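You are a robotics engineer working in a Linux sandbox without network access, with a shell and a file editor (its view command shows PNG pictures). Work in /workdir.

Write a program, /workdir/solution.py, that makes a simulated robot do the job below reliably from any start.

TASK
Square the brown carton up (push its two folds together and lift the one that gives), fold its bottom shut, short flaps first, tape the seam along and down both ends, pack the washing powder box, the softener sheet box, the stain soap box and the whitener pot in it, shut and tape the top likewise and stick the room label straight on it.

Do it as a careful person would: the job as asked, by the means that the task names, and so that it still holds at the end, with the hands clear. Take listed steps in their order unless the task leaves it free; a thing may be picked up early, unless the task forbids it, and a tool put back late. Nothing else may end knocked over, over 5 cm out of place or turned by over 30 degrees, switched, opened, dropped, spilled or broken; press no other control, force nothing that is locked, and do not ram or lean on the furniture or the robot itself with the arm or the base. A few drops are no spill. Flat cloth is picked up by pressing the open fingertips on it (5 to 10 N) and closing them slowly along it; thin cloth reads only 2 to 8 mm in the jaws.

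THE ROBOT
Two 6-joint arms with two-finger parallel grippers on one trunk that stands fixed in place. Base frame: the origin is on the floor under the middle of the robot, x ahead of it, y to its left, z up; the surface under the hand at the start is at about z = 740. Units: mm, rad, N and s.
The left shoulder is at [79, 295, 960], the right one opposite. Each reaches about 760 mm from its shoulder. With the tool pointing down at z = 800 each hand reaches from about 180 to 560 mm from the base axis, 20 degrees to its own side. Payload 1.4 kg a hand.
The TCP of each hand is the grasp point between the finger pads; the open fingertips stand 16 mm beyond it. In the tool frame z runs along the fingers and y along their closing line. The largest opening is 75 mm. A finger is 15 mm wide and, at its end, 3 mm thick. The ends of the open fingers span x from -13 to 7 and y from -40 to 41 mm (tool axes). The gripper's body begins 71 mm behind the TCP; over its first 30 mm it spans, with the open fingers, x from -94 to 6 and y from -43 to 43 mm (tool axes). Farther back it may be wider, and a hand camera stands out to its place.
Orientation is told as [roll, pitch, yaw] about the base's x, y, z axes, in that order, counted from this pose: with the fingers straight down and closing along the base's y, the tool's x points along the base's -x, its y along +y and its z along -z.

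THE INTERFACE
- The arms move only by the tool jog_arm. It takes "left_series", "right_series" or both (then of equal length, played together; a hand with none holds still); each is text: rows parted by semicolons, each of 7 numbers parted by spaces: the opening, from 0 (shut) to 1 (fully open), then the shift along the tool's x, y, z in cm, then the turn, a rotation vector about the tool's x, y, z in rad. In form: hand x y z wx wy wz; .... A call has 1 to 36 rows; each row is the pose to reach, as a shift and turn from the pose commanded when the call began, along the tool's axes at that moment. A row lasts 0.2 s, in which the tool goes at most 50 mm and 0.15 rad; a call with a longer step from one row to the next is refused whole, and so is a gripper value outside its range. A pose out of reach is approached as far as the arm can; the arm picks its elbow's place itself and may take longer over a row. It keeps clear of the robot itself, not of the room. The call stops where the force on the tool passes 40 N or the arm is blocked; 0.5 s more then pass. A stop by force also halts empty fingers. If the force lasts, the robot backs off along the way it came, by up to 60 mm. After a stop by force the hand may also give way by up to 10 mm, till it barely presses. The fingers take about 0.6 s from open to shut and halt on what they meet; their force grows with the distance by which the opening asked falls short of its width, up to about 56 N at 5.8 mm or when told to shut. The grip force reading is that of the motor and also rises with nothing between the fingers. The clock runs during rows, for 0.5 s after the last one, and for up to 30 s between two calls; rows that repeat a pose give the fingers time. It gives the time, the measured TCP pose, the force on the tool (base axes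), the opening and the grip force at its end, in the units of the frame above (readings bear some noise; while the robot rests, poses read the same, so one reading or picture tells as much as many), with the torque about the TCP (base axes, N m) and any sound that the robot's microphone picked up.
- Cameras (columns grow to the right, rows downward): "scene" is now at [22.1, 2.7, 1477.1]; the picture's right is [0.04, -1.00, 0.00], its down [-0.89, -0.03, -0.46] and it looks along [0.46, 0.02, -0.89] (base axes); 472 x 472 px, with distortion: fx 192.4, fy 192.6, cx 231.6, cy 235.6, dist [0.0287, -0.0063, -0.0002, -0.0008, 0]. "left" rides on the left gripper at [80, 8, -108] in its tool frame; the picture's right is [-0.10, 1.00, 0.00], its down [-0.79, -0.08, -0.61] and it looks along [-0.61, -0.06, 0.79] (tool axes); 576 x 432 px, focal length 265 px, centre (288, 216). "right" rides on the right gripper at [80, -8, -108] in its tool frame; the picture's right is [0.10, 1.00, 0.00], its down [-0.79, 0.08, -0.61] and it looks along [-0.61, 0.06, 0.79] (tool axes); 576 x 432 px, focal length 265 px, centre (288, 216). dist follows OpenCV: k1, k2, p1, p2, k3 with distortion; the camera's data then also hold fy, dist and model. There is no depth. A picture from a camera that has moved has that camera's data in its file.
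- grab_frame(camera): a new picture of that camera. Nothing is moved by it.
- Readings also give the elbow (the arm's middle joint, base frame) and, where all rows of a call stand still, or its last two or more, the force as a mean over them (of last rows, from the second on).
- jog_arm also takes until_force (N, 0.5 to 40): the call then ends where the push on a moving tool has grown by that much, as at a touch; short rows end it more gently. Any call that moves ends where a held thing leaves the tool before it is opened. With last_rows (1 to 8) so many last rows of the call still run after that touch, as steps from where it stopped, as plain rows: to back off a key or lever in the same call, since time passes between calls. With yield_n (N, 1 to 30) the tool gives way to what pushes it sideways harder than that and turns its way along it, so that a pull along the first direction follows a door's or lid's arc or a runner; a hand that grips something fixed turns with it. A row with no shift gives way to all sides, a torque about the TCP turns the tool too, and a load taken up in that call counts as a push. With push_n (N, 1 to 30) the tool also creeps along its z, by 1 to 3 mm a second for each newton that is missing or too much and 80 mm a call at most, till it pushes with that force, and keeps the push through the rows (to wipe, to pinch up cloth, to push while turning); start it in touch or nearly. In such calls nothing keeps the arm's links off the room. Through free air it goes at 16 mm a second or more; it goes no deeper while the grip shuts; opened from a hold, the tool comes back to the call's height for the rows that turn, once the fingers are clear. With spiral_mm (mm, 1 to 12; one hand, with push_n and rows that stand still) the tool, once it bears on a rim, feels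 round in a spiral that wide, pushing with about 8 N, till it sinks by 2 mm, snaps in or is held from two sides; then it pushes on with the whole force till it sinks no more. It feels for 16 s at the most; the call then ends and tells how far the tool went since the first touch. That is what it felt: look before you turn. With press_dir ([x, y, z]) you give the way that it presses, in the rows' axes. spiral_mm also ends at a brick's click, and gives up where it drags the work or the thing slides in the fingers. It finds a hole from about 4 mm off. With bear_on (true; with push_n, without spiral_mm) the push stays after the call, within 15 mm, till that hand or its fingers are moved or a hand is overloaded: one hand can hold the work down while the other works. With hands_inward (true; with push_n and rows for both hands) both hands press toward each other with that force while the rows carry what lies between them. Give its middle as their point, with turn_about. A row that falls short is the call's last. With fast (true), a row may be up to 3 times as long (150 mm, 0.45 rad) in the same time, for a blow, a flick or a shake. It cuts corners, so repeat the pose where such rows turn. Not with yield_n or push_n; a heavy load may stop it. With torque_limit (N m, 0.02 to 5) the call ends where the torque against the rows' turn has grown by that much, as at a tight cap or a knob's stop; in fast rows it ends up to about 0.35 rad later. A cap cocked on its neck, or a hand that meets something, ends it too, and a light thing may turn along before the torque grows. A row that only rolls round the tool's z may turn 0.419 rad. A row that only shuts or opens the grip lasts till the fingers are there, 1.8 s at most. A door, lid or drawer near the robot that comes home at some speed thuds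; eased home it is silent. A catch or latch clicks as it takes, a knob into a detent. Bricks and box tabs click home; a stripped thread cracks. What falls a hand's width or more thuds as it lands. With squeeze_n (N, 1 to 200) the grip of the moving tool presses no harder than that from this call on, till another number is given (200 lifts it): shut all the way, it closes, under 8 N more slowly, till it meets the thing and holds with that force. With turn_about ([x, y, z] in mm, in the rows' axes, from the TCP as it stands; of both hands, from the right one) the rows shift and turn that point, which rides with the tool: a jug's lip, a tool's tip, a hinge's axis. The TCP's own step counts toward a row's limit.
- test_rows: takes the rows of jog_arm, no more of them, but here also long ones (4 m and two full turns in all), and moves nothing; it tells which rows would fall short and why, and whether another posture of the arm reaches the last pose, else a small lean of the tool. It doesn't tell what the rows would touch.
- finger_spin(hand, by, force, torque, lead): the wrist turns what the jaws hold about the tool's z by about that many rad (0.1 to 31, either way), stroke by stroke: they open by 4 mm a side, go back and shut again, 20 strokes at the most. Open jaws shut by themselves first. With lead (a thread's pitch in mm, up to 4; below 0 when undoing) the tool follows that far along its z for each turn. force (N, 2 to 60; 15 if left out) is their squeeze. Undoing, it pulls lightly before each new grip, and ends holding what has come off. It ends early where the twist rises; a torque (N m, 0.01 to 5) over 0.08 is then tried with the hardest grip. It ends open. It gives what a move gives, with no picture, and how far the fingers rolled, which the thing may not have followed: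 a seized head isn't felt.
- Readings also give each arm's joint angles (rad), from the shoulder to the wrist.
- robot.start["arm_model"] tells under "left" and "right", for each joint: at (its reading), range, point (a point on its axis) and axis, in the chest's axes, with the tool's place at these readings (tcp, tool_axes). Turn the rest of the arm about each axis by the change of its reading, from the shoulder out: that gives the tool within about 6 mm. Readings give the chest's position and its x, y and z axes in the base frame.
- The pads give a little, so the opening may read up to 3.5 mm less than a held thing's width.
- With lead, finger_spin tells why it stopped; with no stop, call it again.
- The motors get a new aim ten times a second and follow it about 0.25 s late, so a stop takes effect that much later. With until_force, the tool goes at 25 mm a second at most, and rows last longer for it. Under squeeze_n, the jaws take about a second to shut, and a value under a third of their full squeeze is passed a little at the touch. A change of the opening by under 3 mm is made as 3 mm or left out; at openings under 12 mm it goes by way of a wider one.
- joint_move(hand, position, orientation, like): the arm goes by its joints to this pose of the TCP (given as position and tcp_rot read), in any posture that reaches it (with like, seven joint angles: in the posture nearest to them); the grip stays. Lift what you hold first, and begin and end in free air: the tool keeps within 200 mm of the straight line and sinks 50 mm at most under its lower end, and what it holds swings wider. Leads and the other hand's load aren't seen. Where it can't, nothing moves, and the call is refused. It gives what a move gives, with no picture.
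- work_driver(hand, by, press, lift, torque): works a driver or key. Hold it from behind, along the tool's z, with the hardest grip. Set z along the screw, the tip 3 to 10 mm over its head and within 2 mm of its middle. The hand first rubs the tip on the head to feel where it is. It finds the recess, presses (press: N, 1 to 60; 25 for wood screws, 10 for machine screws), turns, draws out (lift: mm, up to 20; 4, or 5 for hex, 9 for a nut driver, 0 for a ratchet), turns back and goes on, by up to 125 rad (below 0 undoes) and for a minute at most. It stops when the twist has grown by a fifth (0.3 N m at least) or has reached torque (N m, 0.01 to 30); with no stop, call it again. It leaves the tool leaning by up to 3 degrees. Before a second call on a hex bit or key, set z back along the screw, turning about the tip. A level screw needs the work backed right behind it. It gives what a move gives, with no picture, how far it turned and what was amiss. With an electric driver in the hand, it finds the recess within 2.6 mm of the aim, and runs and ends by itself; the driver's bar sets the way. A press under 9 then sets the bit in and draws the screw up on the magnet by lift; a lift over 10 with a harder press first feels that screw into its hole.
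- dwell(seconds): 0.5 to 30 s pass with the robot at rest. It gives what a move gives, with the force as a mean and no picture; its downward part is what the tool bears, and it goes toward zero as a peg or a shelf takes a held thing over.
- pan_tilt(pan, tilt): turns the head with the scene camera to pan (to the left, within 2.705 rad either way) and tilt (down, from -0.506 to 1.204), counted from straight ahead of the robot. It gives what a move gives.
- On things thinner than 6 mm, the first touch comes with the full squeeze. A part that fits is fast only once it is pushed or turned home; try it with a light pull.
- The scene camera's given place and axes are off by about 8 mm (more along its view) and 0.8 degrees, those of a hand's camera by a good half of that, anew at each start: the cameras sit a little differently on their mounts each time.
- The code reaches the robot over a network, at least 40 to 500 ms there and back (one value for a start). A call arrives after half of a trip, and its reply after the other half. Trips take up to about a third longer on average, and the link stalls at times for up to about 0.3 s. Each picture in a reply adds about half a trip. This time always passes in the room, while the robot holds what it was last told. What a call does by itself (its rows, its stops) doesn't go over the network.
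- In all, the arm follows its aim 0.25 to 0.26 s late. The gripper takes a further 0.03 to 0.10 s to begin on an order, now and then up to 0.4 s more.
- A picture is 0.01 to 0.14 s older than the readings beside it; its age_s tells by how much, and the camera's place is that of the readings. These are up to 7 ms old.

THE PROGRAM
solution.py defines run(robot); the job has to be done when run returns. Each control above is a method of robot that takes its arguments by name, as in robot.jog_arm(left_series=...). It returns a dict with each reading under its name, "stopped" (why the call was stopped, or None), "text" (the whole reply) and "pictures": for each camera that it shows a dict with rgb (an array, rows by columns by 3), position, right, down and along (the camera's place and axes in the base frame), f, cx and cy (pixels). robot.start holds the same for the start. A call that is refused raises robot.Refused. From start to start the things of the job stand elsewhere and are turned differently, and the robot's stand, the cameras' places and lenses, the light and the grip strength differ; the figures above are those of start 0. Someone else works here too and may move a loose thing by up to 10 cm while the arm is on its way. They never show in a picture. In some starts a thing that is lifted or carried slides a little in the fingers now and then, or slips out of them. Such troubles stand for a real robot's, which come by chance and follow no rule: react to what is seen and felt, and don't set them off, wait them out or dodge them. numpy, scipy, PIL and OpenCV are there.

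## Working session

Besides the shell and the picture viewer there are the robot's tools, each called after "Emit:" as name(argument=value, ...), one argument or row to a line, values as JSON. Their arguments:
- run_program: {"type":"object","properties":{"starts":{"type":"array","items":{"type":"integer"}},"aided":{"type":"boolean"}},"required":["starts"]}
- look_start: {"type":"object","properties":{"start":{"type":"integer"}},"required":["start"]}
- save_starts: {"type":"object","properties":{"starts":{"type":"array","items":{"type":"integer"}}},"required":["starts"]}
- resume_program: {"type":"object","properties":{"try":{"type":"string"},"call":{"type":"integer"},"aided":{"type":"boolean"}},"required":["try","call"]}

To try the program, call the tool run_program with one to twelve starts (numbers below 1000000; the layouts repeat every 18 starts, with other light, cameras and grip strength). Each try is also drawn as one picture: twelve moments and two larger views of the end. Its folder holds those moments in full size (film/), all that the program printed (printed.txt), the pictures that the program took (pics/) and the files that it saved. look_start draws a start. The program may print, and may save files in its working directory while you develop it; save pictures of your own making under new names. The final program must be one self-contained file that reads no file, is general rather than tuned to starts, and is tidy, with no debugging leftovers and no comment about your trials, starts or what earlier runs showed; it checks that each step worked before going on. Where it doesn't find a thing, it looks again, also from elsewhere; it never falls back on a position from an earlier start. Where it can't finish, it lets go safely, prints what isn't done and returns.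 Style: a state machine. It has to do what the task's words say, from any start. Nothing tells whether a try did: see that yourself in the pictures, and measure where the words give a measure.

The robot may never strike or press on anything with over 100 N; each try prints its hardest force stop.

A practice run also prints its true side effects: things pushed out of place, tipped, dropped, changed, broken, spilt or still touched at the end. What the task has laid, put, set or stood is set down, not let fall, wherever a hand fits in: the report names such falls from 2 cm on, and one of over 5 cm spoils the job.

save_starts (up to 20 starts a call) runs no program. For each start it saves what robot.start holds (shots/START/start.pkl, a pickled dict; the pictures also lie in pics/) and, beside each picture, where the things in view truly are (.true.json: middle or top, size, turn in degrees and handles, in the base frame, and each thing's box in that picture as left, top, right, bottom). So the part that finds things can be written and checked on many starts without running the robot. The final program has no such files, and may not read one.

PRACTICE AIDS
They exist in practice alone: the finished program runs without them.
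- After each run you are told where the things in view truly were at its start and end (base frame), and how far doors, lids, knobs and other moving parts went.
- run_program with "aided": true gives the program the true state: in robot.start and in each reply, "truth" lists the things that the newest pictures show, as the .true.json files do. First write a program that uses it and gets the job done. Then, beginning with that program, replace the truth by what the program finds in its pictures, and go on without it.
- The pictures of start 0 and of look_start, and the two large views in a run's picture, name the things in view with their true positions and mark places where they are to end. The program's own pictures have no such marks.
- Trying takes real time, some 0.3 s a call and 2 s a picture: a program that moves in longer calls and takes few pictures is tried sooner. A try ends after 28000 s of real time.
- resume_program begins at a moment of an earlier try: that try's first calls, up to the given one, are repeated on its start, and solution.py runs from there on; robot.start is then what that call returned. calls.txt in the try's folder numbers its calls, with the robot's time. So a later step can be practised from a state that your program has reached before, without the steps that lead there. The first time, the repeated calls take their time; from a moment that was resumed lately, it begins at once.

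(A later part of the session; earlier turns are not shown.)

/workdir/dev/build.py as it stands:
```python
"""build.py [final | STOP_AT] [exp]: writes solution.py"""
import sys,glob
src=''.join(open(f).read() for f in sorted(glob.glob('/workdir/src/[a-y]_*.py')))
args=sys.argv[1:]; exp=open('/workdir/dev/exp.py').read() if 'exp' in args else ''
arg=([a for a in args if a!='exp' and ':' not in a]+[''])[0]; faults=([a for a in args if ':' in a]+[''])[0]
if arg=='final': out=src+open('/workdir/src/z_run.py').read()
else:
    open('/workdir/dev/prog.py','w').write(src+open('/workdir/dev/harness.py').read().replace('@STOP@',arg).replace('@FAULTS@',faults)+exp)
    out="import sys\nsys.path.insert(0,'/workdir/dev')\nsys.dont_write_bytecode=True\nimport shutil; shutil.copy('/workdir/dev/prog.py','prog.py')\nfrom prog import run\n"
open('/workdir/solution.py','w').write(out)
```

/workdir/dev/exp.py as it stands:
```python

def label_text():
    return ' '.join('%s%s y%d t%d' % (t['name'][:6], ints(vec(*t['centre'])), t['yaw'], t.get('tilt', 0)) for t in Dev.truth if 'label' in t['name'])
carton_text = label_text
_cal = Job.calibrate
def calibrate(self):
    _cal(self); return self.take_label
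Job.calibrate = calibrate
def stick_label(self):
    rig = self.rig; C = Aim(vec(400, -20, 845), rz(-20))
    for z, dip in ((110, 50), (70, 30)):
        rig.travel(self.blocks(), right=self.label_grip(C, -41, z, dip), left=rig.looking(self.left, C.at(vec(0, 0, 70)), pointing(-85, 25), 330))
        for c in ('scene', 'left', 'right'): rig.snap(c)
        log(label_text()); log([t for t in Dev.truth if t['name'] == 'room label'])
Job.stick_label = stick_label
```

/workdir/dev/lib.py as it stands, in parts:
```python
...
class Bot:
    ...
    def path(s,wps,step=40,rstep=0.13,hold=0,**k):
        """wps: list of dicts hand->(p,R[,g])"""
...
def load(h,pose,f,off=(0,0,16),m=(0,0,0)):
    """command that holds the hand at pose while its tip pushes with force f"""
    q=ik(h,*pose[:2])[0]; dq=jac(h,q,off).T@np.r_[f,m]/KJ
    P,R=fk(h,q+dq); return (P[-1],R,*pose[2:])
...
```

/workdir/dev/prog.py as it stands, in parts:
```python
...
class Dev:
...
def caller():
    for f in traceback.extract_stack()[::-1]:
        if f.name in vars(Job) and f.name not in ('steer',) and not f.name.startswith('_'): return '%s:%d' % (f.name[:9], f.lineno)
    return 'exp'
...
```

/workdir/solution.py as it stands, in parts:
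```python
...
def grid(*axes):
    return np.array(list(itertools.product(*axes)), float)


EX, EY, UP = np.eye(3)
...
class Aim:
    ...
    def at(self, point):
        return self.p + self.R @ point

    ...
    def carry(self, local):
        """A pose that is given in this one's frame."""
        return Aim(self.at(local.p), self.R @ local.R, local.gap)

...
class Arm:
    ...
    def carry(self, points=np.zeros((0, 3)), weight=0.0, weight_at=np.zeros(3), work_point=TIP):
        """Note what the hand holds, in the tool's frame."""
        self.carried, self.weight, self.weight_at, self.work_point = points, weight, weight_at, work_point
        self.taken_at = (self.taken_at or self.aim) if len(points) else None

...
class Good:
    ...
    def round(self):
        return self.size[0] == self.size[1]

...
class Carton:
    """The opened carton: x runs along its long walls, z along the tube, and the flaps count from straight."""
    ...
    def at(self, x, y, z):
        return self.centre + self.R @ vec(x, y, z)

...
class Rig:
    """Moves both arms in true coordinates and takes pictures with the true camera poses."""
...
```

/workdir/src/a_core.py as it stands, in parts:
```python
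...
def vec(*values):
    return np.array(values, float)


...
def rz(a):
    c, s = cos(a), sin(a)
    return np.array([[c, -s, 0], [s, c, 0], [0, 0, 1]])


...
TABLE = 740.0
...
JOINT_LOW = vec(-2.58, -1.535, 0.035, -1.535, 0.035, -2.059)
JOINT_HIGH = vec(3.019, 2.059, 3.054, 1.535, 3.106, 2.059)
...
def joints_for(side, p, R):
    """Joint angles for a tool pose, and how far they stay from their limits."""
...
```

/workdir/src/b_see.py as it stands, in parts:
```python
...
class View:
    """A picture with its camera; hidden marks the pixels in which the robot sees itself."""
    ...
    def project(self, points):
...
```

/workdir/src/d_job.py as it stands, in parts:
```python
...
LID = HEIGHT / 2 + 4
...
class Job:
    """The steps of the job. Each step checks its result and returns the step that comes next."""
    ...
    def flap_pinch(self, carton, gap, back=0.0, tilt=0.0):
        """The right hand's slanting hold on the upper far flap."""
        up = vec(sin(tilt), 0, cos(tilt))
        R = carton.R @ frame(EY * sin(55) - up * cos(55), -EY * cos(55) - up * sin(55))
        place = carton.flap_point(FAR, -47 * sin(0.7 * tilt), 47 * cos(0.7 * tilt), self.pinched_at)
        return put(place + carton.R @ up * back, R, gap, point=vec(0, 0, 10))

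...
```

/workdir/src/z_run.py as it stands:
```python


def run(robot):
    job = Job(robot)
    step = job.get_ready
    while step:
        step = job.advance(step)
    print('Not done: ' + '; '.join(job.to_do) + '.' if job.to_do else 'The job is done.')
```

```bash
cd /workdir; cp solution.py bak/solution_154.py; cat > tmp/why.py <<'EOF'
_q=Rig.play
def play3(s,steps):
    if Dev.job.hold is not None and len(steps)>15 and 'right' in steps[0]:
        print('PATH',caller(),len(steps),'rest',np.round(Dev.job.gun_rest))
        print('   ',' '.join('(%d,%d,%d t%d)'%(*g.at(20*EX),np.degrees(np.arccos(g.R[2,2]))) for st in steps[::6] for g in [st['right'].carry(Dev.job.hold)]))
    _q(s,steps)
Rig.play=play3
EOF
python dev/build.py; python dev/build.py final; for n in 3 0 1; do WHY=1 python dev/dry2.py $n 2>&1 | grep -A1 PATH; done
```

```text
PATH tape_far_:1866 63 rest [ 390. -430.   66.]
    (399,-412,898 t0) (408,-382,969 t9) (417,-343,994 t22) (425,-308,1014 t36) (436,-274,1032 t49) (451,-237,1052 t61) (469,-191,1078 t72) (483,-135,1116 t81) (483,-69,1167 t88) (482,-40,1168 t90) (479,-41,1128 t90)
--
PATH lay_gun_d:1743 46 rest [ 390. -430.   66.]
    (250,-44,1102 t90) (256,-49,1154 t89) (301,-100,1093 t78) (328,-153,1050 t65) (350,-205,1022 t49) (375,-263,999 t32) (395,-339,970 t14) (399,-412,912 t0)
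--
PATH tape_far_:1866 61 rest [ 390. -430.   66.]
    (399,-412,898 t0) (407,-384,957 t8) (416,-346,967 t21) (425,-312,975 t33) (437,-279,982 t45) (453,-245,993 t56) (472,-205,1010 t67) (490,-156,1037 t76) (501,-99,1076 t84) (500,-43,1109 t90) (499,-44,1050 t90)
PATH lay_gun_d:1743 51 rest [ 390. -430.   66.]
    (279,13,1033 t90) (294,-2,1074 t87) (336,-58,1025 t76) (359,-118,990 t64) (372,-175,968 t52) (383,-230,956 t38) (393,-289,950 t24) (400,-360,944 t9) (399,-412,890 t0)
PATH tape_far_:1866 69 rest [ 310. -430.   58.]
    (325,-409,884 t1) (350,-390,912 t13) (373,-367,938 t24) (394,-343,962 t36) (416,-316,986 t47) (439,-283,1011 t57) (462,-242,1039 t67) (481,-192,1074 t75) (491,-133,1117 t82) (485,-68,1169 t88) (482,-40,1168 t90) (479,-41,1128 t90)
--
PATH lay_gun_d:1743 50 rest [ 310. -430.   58.]
    (250,-44,1103 t90) (256,-50,1153 t89) (297,-107,1089 t79) (314,-165,1043 t68) (320,-216,1012 t54) (325,-265,991 t39) (330,-317,973 t24) (327,-380,951 t7) (320,-413,869 t0)
--
PATH tape_far_:1866 58 rest [ 310. -430.   58.]
    (327,-405,883 t3) (363,-365,908 t23) (383,-341,920 t33) (404,-316,933 t43) (427,-287,948 t53) (452,-253,969 t63) (475,-210,996 t71) (494,-158,1031 t79) (503,-89,1083 t86) (501,-43,1074 t90)
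PATH lay_gun_d:1743 63 rest [ 310. -430.   58.]
    (282,0,1028 t89) (286,-73,1069 t89) (304,-132,1055 t83) (328,-189,1025 t73) (341,-244,1004 t60) (350,-300,989 t47) (354,-362,976 t32) (349,-434,958 t17) (325,-512,933 t2) (327,-479,903 t0) (322,-422,874 t0)
PATH tape_far_:1866 65 rest [ 390. -470.   49.]
    (407,-447,885 t2) (427,-403,922 t14) (439,-362,953 t26) (446,-323,980 t38) (455,-287,1004 t50) (467,-249,1029 t61) (480,-205,1059 t71) (490,-152,1098 t80) (490,-90,1147 t86) (481,-41,1179 t90) (482,-40,1142 t90)
--
PATH lay_gun_d:1743 48 rest [ 390. -470.   49.]
    (250,-44,1103 t90) (256,-49,1153 t89) (300,-100,1094 t79) (326,-151,1055 t67) (350,-201,1029 t52) (378,-260,1009 t36) (403,-339,983 t19) (405,-439,945 t2)
--
PATH tape_far_:1866 63 rest [ 390. -470.   49.]
    (406,-447,883 t1) (423,-403,904 t13) (433,-362,922 t24) (441,-325,937 t36) (451,-290,951 t47) (463,-255,967 t57) (478,-216,989 t67) (493,-171,1018 t75) (503,-117,1058 t83) (501,-57,1108 t89) (500,-43,1062 t90)
PATH lay_gun_d:1743 53 rest [ 390. -470.   49.]
    (279,13,1033 t90) (294,-2,1073 t87) (335,-58,1027 t77) (359,-116,993 t66) (374,-172,972 t54) (389,-227,961 t42) (403,-290,956 t28) (411,-366,949 t14) (403,-455,936 t0)
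```

```bash
cd /workdir; sed -n '/^JOINT_LOW/,/^class Aim/p' src/a_core.py | head -75; cat > tmp/r1.py <<'EOF'
import sys; sys.dont_write_bytecode=True; sys.path.insert(0,'/workdir')
from solution import *
class J: pinched_at=10
for x in (420,440,460,480,500,520):
    print(x,' | '.join(' '.join('%5.2f'%joints_for(-1,a.p,a.R)[1] for tilt in (8,0,-10) for a in [Job.flap_pinch(J,Carton(vec(x,-30,TABLE+LID),rz(yaw)),60,0,tilt)]) for yaw in (-15,-3,10)))
a=Job.flap_pinch(J,Carton(vec(450,-30,TABLE+LID),rz(-3)),60,0,8); print(a.p,joints_for(-1,a.p,a.R),JOINT_LOW,JOINT_HIGH)
EOF
python tmp/r1.py; sed -n '/def over_flap/,/def fold_short_flaps/p' src/d_job.py
```

```text
JOINT_LOW = vec(-2.58, -1.535, 0.035, -1.535, 0.035, -2.059)
JOINT_HIGH = vec(3.019, 2.059, 3.054, 1.535, 3.106, 2.059)
STIFFNESS = vec(80, 80, 80, 11, 11, 11)
FRICTION = vec(7, 17, 18, 18, 17, 19) / 1000
PLAY = vec(3, 1, 0, 0, 2, 2.7) / 1000
UPPER_ARM, FOREARM, FOREARM_RISE, WRIST_DROP = 264, 245, 60, 74
WRIST_TO_TCP = vec(44, 0, 166.3)
TIP = vec(0, 0, 16)
OPEN, CLOSED, PINCH = 75.0, 1.5, 0.0


def finger(gap, side=1):
    """The end of one finger's pad in the tool frame."""
    return vec(0, side * gap / 2, 16)


def chain(side, q):
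    """The joints' places and axes, the TCP and the tool's axes at joint angles q."""
    a = np.degrees(q)
    swing = rz(-side * a[0])
    base = vec(60, 300 * side, 960)
    shoulder = base + 20 * swing[:, 0]
    elbow = shoulder + swing @ ry(a[1]) @ vec(0, 0, UPPER_ARM)
    fore = elbow + swing @ ry(a[1] + a[2] - 90) @ vec(FOREARM, 0, FOREARM_RISE)
    link = swing @ ry(a[1] + a[2] + a[3] - 180)
    wrist = fore - WRIST_DROP * link[:, 2]
    hand = link @ rx(side * (a[4] - 90))
    R = hand @ rz(side * a[5]) @ DOWN
    places = np.array([base, shoulder, elbow, fore, wrist, wrist])
    axes = np.array([-side * UP, swing[:, 1], swing[:, 1], swing[:, 1], side * link[:, 0], side * hand[:, 2]])
    return places, axes, wrist + R @ WRIST_TO_TCP, R


def joints_for(side, p, R):
    """Joint angles for a tool pose, and how far they stay from their limits."""
    wrist = p - R @ WRIST_TO_TCP - vec(60, 300 * side, 960)
    swing = heading(wrist)
    local = rz(-swing) @ R
    tilt = np.arcsin(np.clip(local[1, 2], -1, 1))
    pitch = np.arctan2(-local[0, 2], -local[2, 2])
    rest = (ry(np.degrees(pitch)) @ rx(np.degrees(tilt))).T @ local @ DOWN
    out = np.hypot(wrist[0], wrist[1]) - 20 + WRIST_DROP * np.sin(pitch)
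    up = wrist[2] + WRIST_DROP * np.cos(pitch)
    span, lower = np.hypot(out, up), np.hypot(FOREARM, FOREARM_RISE)
    bend = np.arccos(np.clip((span ** 2 - UPPER_ARM ** 2 - lower ** 2) / (2 * UPPER_ARM * lower), -1, 1))
    shoulder = np.arctan2(out, up) - np.arctan2(lower * np.sin(bend), UPPER_ARM + lower * np.cos(bend))
    elbow = bend - np.arctan2(FOREARM, FOREARM_RISE)
    q = vec(-side * np.radians(swing), shoulder, elbow + np.pi / 2, pitch - shoulder - elbow + np.pi / 2,
            side * tilt + np.pi / 2, side * np.arctan2(rest[1, 0], rest[0, 0]))
    return q, min((q - JOINT_LOW).min(), (JOINT_HIGH - q).min(), (UPPER_ARM + lower - span) / 60)


@dataclass
class Aim:
420  0.70  0.77  0.87 |  0.57  0.67  0.74 | -0.25  0.29  0.63
440  0.69  0.76  0.86 |  0.24  0.66  0.73 | -0.57 -0.03  0.63
460  0.68  0.76  0.85 | -0.08  0.42  0.72 | -0.90 -0.35  0.34
480  0.36  0.75  0.84 | -0.41  0.10  0.72 | -1.23 -0.68  0.02
500  0.03  0.48  0.83 | -0.74 -0.22  0.41 | -1.55 -1.00 -0.31
520 -0.29  0.16  0.72 | -1.06 -0.55  0.09 | -1.88 -1.33 -0.63
[563.67343951 -34.14641111 892.4556321 ] (array([ 0.29007237,  1.1764955 ,  0.51129866,  1.11545528,  0.64616847,
       -0.98576734]), np.float64(0.07889805970621827)) [-2.58  -1.535  0.035 -1.535  0.035 -2.059] [3.019 2.059 3.054 1.535 3.106 2.059]
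    def over_flap(self, index, inward, up, gap, lean, tilt=6, force=0):
        """One finger at a point over a short flap, the other one towards the outside of the wall."""
        carton, side = self.carton, 1 if index == NEAR else -1
        R = carton.R @ ry(-lean) @ rx(-side * tilt) @ tool(0, 0, -90 * side)
        return put(carton.flap_point(index, inward, up, (42 - 0.7 * max(0, tilt - 6)) * side), R, gap,
                   force * carton.flap_push(index, inward, up), finger(gap))

    def crease(self, index):
        """The end of the fold of a short flap: the jaws squeeze it towards its wall, so that it stays level."""
        return [self.over_flap(index, inward, up, gap, CREASE_LEAN[index], 6, force) for inward, up, gap, force in
                ((50, -3, OPEN, 4), (48, -18, OPEN, 5), (43, -33, OPEN, 5), (35, -36, 55, 3), (27, -36, 40, 1),
                 (18, -36, 25, 0))]

    def work_against(self, holder, way, **manner):
        """Lead one hand along a way on the carton while the other one holds it."""
        name = 'left' if holder is self.right else 'right'
        drift = self.rig.follow(holder=holder, **manner, **{name: way})
        self.carton = replace(self.carton, centre=self.carton.centre + drift)

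    def fold_near_flap(self, stations):
        """Fold the near flap while the right hand holds the carton. Held level, it keeps the tube from shearing."""
        rig = self.rig
        way = [self.over_flap(NEAR, inward, up, gap, lean, 6, force) for inward, up, gap, lean, force in stations]
        rig.travel([LOW_THINGS] + self.carton.panels(), left=way.pop(0))
        self.work_against(self.right, way, repeats=1)
        rig.move(rows=5, left=self.left.staying(), right=self.right.staying())

    def fold_far_flap(self):
        """Fold and crease the far flap while the left hand holds the carton. It is only stiff the first time."""
        rig, carton, stiff = self.rig, self.carton, self.pinched_at is not None
        if stiff:
            ahead = carton.R[:, 0]
            drift = (self.right.now().at(10 * UP) - carton.flap_point(FAR, -2, 47)) @ ahead
            self.carton = replace(carton, centre=carton.centre + ahead * drift)
        way = [self.over_flap(FAR, inward, up, gap, 15, tilt, force if stiff else force / 2)
               for inward, up, gap, tilt, force in FAR_FOLD]
        self.let_go_of_flap()
        rig.move(right=[self.right.aim.shifted(18 * UP)] + way[:2])
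        self.work_against(self.left, way[2:], pressing=stiff, patience=int(not stiff))
        self.work_against(self.left, self.crease(FAR), patience=1, repeats=1)

    def leave_short_flaps(self, near_rest):
        ends, depth = dict(left=NEAR, right=FAR), dict(left=-33 if near_rest == 90 else -9, right=-33)
        self.rig.wait(3)
        self.rig.move(rows=4, **{name: self.over_flap(index, 43, depth[name], OPEN, CREASE_LEAN[index])
                                 for name, index in ends.items()})
        self.rig.move(pace=25, hold=0, **{
            name: [self.over_flap(index, inward, up, gap, CREASE_LEAN[index] + lean, tilt)
                   for inward, up, gap, lean, tilt in OFF_FLAP] for name, index in ends.items()})
        self.carton = replace(self.carton, upper=(near_rest, 90, 0, 0))
        self.stand_back()
        view = self.look_at_carton(8)
        for index in ends.values():
            spots = [self.carton.flap_point(index, *spot) for spot in grid((20, 30, 40), [3], (-40, 0, 40))]
            if view.light(np.array(spots)) < 0.7:
                raise Trouble('a short flap is not down')

    def fold_short_flaps(self):
```

```bash
cd /workdir; sed -n '/def look_into_carton/,/^$/p' src/g_pack.py; sed -n '/def free_place/,/def place_flat/p' src/d_job.py; sed -n '/def stand_back/,/def open_carton/p' src/d_job.py; sed -n '/^class View/,/^def best_overlap/p' src/b_see.py | head -190; sed -n 120,200p dev/harness.py | cut -c1-240
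```

```text
    def look_into_carton(self):
        """Find the open carton as the left hand sees it."""
        rig = self.rig
        rig.travel(self.blocks(), left=rig.looking(self.left, self.carton.at(-30, 0, 50), tool(0, -15, -25), 330))
        views = [rig.snap('left'), rig.snap('scene')]
        carton, fit = self.see_carton(views, self.carton, (15, 15, 6, 0.01),
                                      grid((-30, 0, 30), (-30, 0, 30), (-10, 0, 10), [0]), [NEAR])
        if not fit.good(0.3):
            raise Trouble('the open carton is not as it should be')
        self.carton = carton
        return views

    def free_place(self, wish, leeway, areas):
        """The place nearest to the wish around which these areas (least x and y, greatest x and y) are bare."""
        def cost(place):
            off = self.busy - place
            return norm(place - wish) + sum(np.maximum(0, np.c_[off - area[:2], area[2:] - off].min(1)).sum()
                                            for area in np.array(areas))
        return min(grid(*(np.arange(-way, way + 1, 10) for way in leeway)) + wish, key=cost)

    # ------------------------------------------------------------ squaring the carton

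    def opening_place(self, right_room=280):
        """Where the flat carton lies free, with room for the hands at its folds."""
        return self.free_place(vec(400, -60), (10, 90),
                               [(-135, -min(200, right_room), 135, 200), (-45, -right_room, 70, 235)])

    def place_flat(self):
    def stand_back(self, *names):
        """Take hands out of the view from above."""
        goals = {}
        for name in names or self.rig.arms:
            arm = self.rig.arms[name]
            goals[name] = Aim(vec(370, self.spot[1] + arm.side * 290, 960), tool(0, -15, -10 * arm.side))
        self.rig.travel(self.blocks(), **goals)

    def open_carton(self):
class View:
    """A picture with its camera; hidden marks the pixels in which the robot sees itself."""

    def __init__(self, picture):
        self.rgb = picture['rgb'].astype(np.float32)
        self.position = vec(*picture['position'])
        self.axes = np.column_stack([picture['right'], picture['down'], picture['along']])
        self.focal = vec(picture['f'], picture.get('fy', picture['f']))
        self.middle = vec(picture['cx'], picture['cy'])
        self.dist = vec(*picture.get('dist', np.zeros(5)))
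        self.from_above = self.position[2] > 1400
        self.hidden = np.zeros(self.rgb.shape[:2], np.uint8)
        self.white = np.full(3, 150.0)
        self.shares = {}

    def posed(self, position, axes):
        view = copy.copy(self)
        view.position, view.axes = position, axes
        return view

    def nudged(self, by):
        """With the camera shifted (mm) and turned (mrad) along its own axes."""
        return self.posed(self.position + self.axes @ by[:3], self.axes @ from_rotvec(by[3:] / 1000))

    def depth(self, points):
        return (points - self.position) @ self.axes[:, 2]

    def project(self, points):
        local = (np.atleast_2d(points) - self.position) @ self.axes
        x, y = (local[:, :2] / np.maximum(local[:, 2:], 5)).T
        if self.dist.any():
            k1, k2, p1, p2, _ = self.dist
            r2 = np.minimum(x * x + y * y, 4)
            gain = 1 + k1 * r2 + k2 * r2 * r2
            x, y = (x * gain + 2 * p1 * x * y + p2 * (r2 + 2 * x * x),
                    y * gain + p1 * (r2 + 2 * y * y) + 2 * p2 * x * y)
        return self.middle + self.focal * np.column_stack([x, y])

    def on_level(self, pixels, z):
        """Where the rays through these pixels meet the height z."""
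        flat = ((np.atleast_2d(pixels) - self.middle) / self.focal).reshape(-1, 1, 2)
        flat = cv2.undistortPoints(flat, np.eye(3), self.dist).reshape(-1, 2)
        rays = np.column_stack([flat, np.ones(len(flat))]) @ self.axes.T
        return self.position + rays * (z - self.position[2]) / np.minimum(rays[:, 2:], -1e-3)

    def paint(self, faces):
        mask = np.zeros(self.hidden.shape, np.uint8)
        for face in faces:
            cv2.fillConvexPoly(mask, np.round(self.project(face) * 8).astype(np.int32), 1, shift=3)
        return mask

    def hide(self, solids, margin):
        for points in solids:
            points = points[self.depth(points) > 15]
            if len(points) > 2:
                cv2.fillConvexPoly(self.hidden, cv2.convexHull(self.project(points).astype(np.int32)), 1)
        self.hidden = cv2.dilate(self.hidden, np.ones((2 * margin + 1,) * 2, np.uint8))

    def sample(self, image, pixels, outside=0.0):
        return map_coordinates(image, [pixels[..., 1], pixels[..., 0]], order=1, cval=outside, output=np.float32)

    def sees(self, points):
        return (self.sample(self.hidden, self.project(points), 1) < 0.01) & (self.depth(points) > 15)

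    def table_colours(self):
        points = grid(range(230, 700, 10), range(-450, 450, 10), [TABLE])
        pixels = self.project(points[self.sees(points)]).astype(int)
        return self.rgb[pixels[:, 1], pixels[:, 0]]

    def chroma(self):
        logs = np.log(self.rgb / self.white.astype(np.float32) + 0.05)
        return logs[..., ::2] - logs[..., 1:2]

    def brightness(self):
        return (self.rgb / self.white.astype(np.float32)).mean(2)

    def light(self, points):
        return float(np.median(self.sample(self.brightness(), self.project(points))))

    def mean_around(self, image, places, spots, unseen):
        """For each of many places, the mean of an image over some spots that are counted from it."""
        points = (places[:, None] + spots).reshape(-1, 3)
        values = np.where(self.sees(points), self.sample(image, self.project(points)), unseen)
        return values.reshape(len(places), -1).mean(1)

    def likeness(self, colour, slack):
        chroma, strength = self.chroma(), norm(colour)
        along = chroma @ vec(*colour) / strength
        across = np.abs(chroma @ vec(-colour[1], colour[0])) / strength
        share = np.clip(along / strength, 0, 1) * np.clip(2 - across / (0.04 + slack * np.abs(along)), 0, 1)
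        return share * np.clip(6.5 - 3 * along / strength, 0, 1) if colour == BROWN else share

    def share(self, colour):
        """How much of a colour each pixel has, from 0 to about 1."""
        if colour not in self.shares:
            if colour == CARD_FACE:
                share = self.share(BROWN) * np.minimum(self.brightness(), 1)
            elif colour == PAPER:
                share = np.clip((self.rgb[..., 2] / self.white[2] - 0.65) / 0.7, 0, 1)
            elif colour[0] == PRINTED:
                share, light = self.likeness(colour[1], 0.4), (self.rgb / self.white).max(2)
                lightest = cv2.dilate(cv2.blur(light, (5, 5)), np.ones((9 if self.from_above else 41,) * 2))
                share = share * np.clip(4 * light / (lightest + 0.01) - 2.1, 0, 1)
                share = np.clip(np.maximum(1.3 * share, (self.brightness() - 1.05) / 0.35), 0, 1)
            else:
                share = self.likeness(colour, 0.25)
            self.shares[colour] = share.astype(np.float32)
        return self.shares[colour]

    def patches(self, colour, z, least, purity=0.6):
        """The patches of a colour that cover at least so many mm2 at height z, as points on that level."""
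        mask = ((self.share(colour) > purity) & (self.hidden == 0)).astype(np.uint8)
        _, labels, stats, _ = cv2.connectedComponentsWithStats(mask, connectivity=4)
        found = []
        for label in np.nonzero(stats[1:, cv2.CC_STAT_AREA] >= 12)[0] + 1:
            points = self.on_level(np.argwhere(labels == label)[:, ::-1].astype(float), z)
            middle = points.mean(0)
            area = cv2.contourArea(cv2.convexHull(points[:, :2].astype(np.float32)))
            if area >= least and 120 < middle[0] < 800 and abs(middle[1]) < 650:
                found.append((area, points))
        return [points for _, points in sorted(found, key=lambda item: -item[0])]


def table_grey(views):
    """The colour that the bare table has in these pictures of one camera."""
    colours = np.vstack([view.table_colours() for view in views])
    colours = colours[(colours.mean(1) > 80) & (colours.mean(1) < 225)]
    chroma = np.log(colours[:, ::2] + 1) - np.log(colours[:, 1:2] + 1)
    centre = vec(-0.06, 0.03)
    for radius in (0.2, 0.15, 0.08, 0.05, 0.04):
        near = np.linalg.norm(chroma - centre, axis=1) < radius
        centre = chroma[near].mean(0)
    return np.median(colours[near], axis=0)


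class Edges:
    """Points on the outline of some faces, each paired with the nearest edge of a colour in the picture."""

    def __init__(self, view, faces, colour, reach):
        corners = view.project(np.vstack(faces))
        spots, first = [], 0
        for face in faces:
            for i in range(len(face)):
                a, b = first + i, first + (i + 1) % len(face)
                count = int(np.clip(norm(corners[b] - corners[a]) / 6, 1, 20))
                spots += [(a, b, (k + 0.5) / count) for k in range(count)]
            first += len(face)
        a, b, t = np.array(spots).T
        self.a, self.b, self.t = a.astype(int), b.astype(int), t[:, None]
        pixels = self.pixels(view, faces)
        normal = (corners[self.b] - corners[self.a])[:, ::-1] * (1, -1)
        normal /= np.linalg.norm(normal, axis=1, keepdims=True) + 1e-9
        painted = view.paint(faces)
        ahead, behind = (view.sample(painted, pixels + s * normal, 1) for s in (2, -2))
        normal *= np.sign(behind - ahead)[:, None]
        keep = (np.minimum(ahead, behind) < 0.05) & (np.maximum(ahead, behind) > 0.5)
        keep &= view.sample(view.hidden, pixels, 1) < 0.01
        self.expected = int(keep.sum())

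        steps = np.arange(-reach - 2, reach + 2.1, 0.5)
        lines = pixels[:, None] + steps[:, None] * normal[:, None]
        fall = -2 * gaussian_filter1d(view.sample(view.share(colour), lines), 2, axis=1, order=1)
        fall[view.sample(view.hidden, lines + 2 * normal[:, None], 1) > 0.01] = 0
        best = 3 + (fall * np.exp(-0.5 * (steps / reach) ** 2))[:, 3:-3].argmax(1)
        before, peak, after = (fall[np.arange(len(best)), best + k] for k in (-1, 0, 1))
        keep &= (peak > 0.07) & (peak >= before) & (peak >= after) & (before * after > 0)
        offset = steps[best] + 0.25 * (before - after) / np.minimum(before - 2 * peak + after, -1e-9)
        self.a, self.b, self.t, self.normal = self.a[keep], self.b[keep], self.t[keep], normal[keep]
        self.found = (pixels + offset[:, None] * normal)[keep]

    def pixels(self, view, faces):
        corners = np.vstack(faces)
        return view.project(corners[self.a] * (1 - self.t) + corners[self.b] * self.t)

    def misses(self, view, faces):
        return ((self.pixels(view, faces) - self.found) * self.normal).sum(1)


@dataclass
class Fit:
    x: np.ndarray
    matched: int
    expected: int

    def good(self, share=0.6, least=25):
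        return self.matched >= max(least, share * self.expected)


def fit_outlines(scene, guess, spread, reaches, also=None):
    """Fit parameters x so that the outlines of scene(x), a list of (view, faces, colour), lie on the edges seen.
    r = _plan(self, goals, blocks)
    if r[0] < 0: (print if DRY else log)('    plan', caller(), list(goals), 'spare %.0f' % r[0])
    return r
Rig.plan = plan
_fit = fit_outlines
def fit_outlines(scene, guess, *a, **k):
    if DRY: return Fit(np.array(guess, float), 100, 100)
    f = _fit(scene, guess, *a, **k); Dev.pics += 1; ims = []
    for view, faces, _ in scene(f.x)[:3]:
        im = cv2.resize(view.rgb[..., ::-1].astype(np.uint8), None, fx=2, fy=2, interpolation=cv2.INTER_CUBIC); P = view.project(np.vstack(faces)) * 2 + .5
        for q in faces: cv2.polylines(im, [np.int32((view.project(q) * 2 + .5) * 8)], True, (0, 255, 0), 1, cv2.LINE_AA, 3)
        c = np.clip((P.min(0) + P.max(0)) / 2, 0, im.shape[1::-1]); r = int(np.clip(np.ptp(P, axis=0).max() / 2 + 40, 110, 500))
        ims.append(cv2.resize(cv2.getRectSubPix(im, (2 * r, 2 * r), tuple(map(float, c))), (400, 400), interpolation=cv2.INTER_AREA))
    cv2.imwrite('fit_%03d_%02d_%s.jpg' % (Dev.n, Dev.pics, caller().split(':')[0]), np.hstack(ims))
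    log('   fit', caller(), f.x[:33], f.matched, '/', f.expected, carton_text()); return f
_see = Job.see_carton
def see_carton(self, *a, **k):
    c, f = _see(self, *a, **k)
    if not DRY: log('   seen', c.centre, 'yaw %.1f corner %.1f' % (heading(c.R[:, 1]) - 90, c.corner), ints(c.upper), goods_text() if self.packed else '')
    return c, f
Job.see_carton = see_carton
def goods_text(): return ' '.join('%s%s%s' % (t['name'][:4], ints(vec(*t['centre'])), 'y%dt%d' % (t['yaw'], t.get('tilt', 0))) for t in Dev.truth if t['name'] in [g.name for g in GOODS])
_sg = Job.see_good
def see_good(self, view, good):
    x = _sg(self, view, good); t = T(good.name); log('   good', good.name[:4], x, t and (t['centre'], t['yaw'])); return x
Job.see_good = see_good
def signature(r): return np.r_[r['clock'], r['left_joint angles'], r['right_joint angles']]
def run(robot):
    global LOG
    LOG = open('log.txt', 'w'); job = Dev.job = Job(robot); name = 'get_ready'; Dev.truth = robot.start.get('truth', [])
    if robot.start.get('clock', 0) > 1:
        sig = signature(robot.start); found = []
        for f in glob.glob('/workdir/runs/*/ck_*.sig'):
            s = np.loadtxt(f); found.append((abs(s - sig)[1:].max() + abs(s - sig)[0] / 100, -os.path.getmtime(f), f))
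        d, _, f = min(found); print('resume', f[14:], round(d, 3))
        name, Dev.n, state, rig = pickle.load(open(f[:-4] + '.pkl', 'rb')); rig['robot'] = robot
        job.rig.__dict__.update(rig); state = {k: v for k, v in state.items() if k in vars(job)}; job.__dict__.update(state); [(a.read(robot.start), a.__dict__.setdefault('extra', np.zeros(3)), a.__dict__.setdefault('taken_at', a.aim if len
        if isinstance(job.rig.heard, list): job.rig.heard = Counter(); name = {'tape_seam': 'tape_far_end'}.get(name, name)
    if job.goods_middle is None and job.packed: job.goods_middle = vec(545, 275)
    if isinstance(job.resume, str): job.resume = getattr(job, job.resume)
    step = getattr(job, {'shut_top': 'hold_far_flap', 'fold_long_top_flaps': 'fold_right_top_flap'}.get(name, name)); t0 = time.time(); marks = []
    while step and step.__name__ != STOP_AT:
        Dev.plays = 0; Dev.step = step.__name__; Dev.loud |= step.__name__ == os.environ.get('FROM')
        log('==', Dev.n, step.__name__, 'clock %.0f' % Dev.clock); marks.append('%s@%d' % (step.__name__, Dev.n))
        try: step = job.advance(step) if hasattr(job, 'advance') else step()
        except Trouble as t: print('TROUBLE', Dev.n, step.__name__, t, carton_text()); log('TROUBLE', t); break
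        if step and Dev.reply and not DRY:
            f = 'ck_%03d_%s' % (Dev.n, step.__name__); np.savetxt(f + '.sig', signature(Dev.reply))
            pickle.dump((step.__name__, Dev.n, {k: v for k, v in vars(job).items() if k not in ('rig', 'left', 'right', 'brace', 'sightings', 'resume')} | {'resume': job.resume and job.resume.__name__} | {'sightings': job.sightings if len(j
    if not DRY: pickle.dump(Dev.data, open('data.pkl', 'wb'))
    open('marks.txt', 'w').write(' '.join(marks)); print(' '.join(marks if DRY else marks[-2:]), 'end@%d' % Dev.n, 'clock %.0f real %.0f' % (Dev.clock, time.time() - t0), carton_text(), 'TODO %d' % len(job.to_do))
```

```bash
cd /workdir; sed -n '/^def best_overlap/,/^def /p' src/b_see.py; ls runs/154_start147/film; cat > tmp/pl.py <<'EOF'
import sys,json; sys.dont_write_bytecode=True; sys.path.insert(0,'/workdir')
from solution import *
out=[]
for n in ('331_right','273_right'):
    d='/workdir/runs/154_start147/pics/'+n
    j=json.load(open(d+'.json')); j['rgb']=cv2.imread(d+'.png')[...,::-1]
    v=View(j); P=grid(np.arange(380,60,-.5),np.arange(-430,-750,-.5),[TABLE+57]); px=v.project(P).reshape(640,640,2).astype(np.float32)
    out.append(cv2.remap(j['rgb'][...,::-1].copy(),px[...,0],px[...,1],cv2.INTER_CUBIC))
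cv2.imwrite('/workdir/tmp/o.png',np.hstack(out))
EOF
python tmp/pl.py
```

```text
def best_overlap(scene, candidates):
    """The candidate whose faces cover most of their colour and least else."""
    def gain(x):
        total = 0.0
        for view, faces, colour in scene(x):
            inside = (view.paint(faces) > view.hidden)
            total += (view.share(colour)[inside] - 0.5).sum() / view.focal[0] ** 2
        return total
    return max(candidates, key=gain)


def fingertips(views):
00_0s.png
01_43s.png
02_84s.png
03_142s.png
04_204s.png
05_287s.png
06_415s.png
07_451s.png
08_507s.png
09_551s.png
10_590s.png
11_636s.png
```

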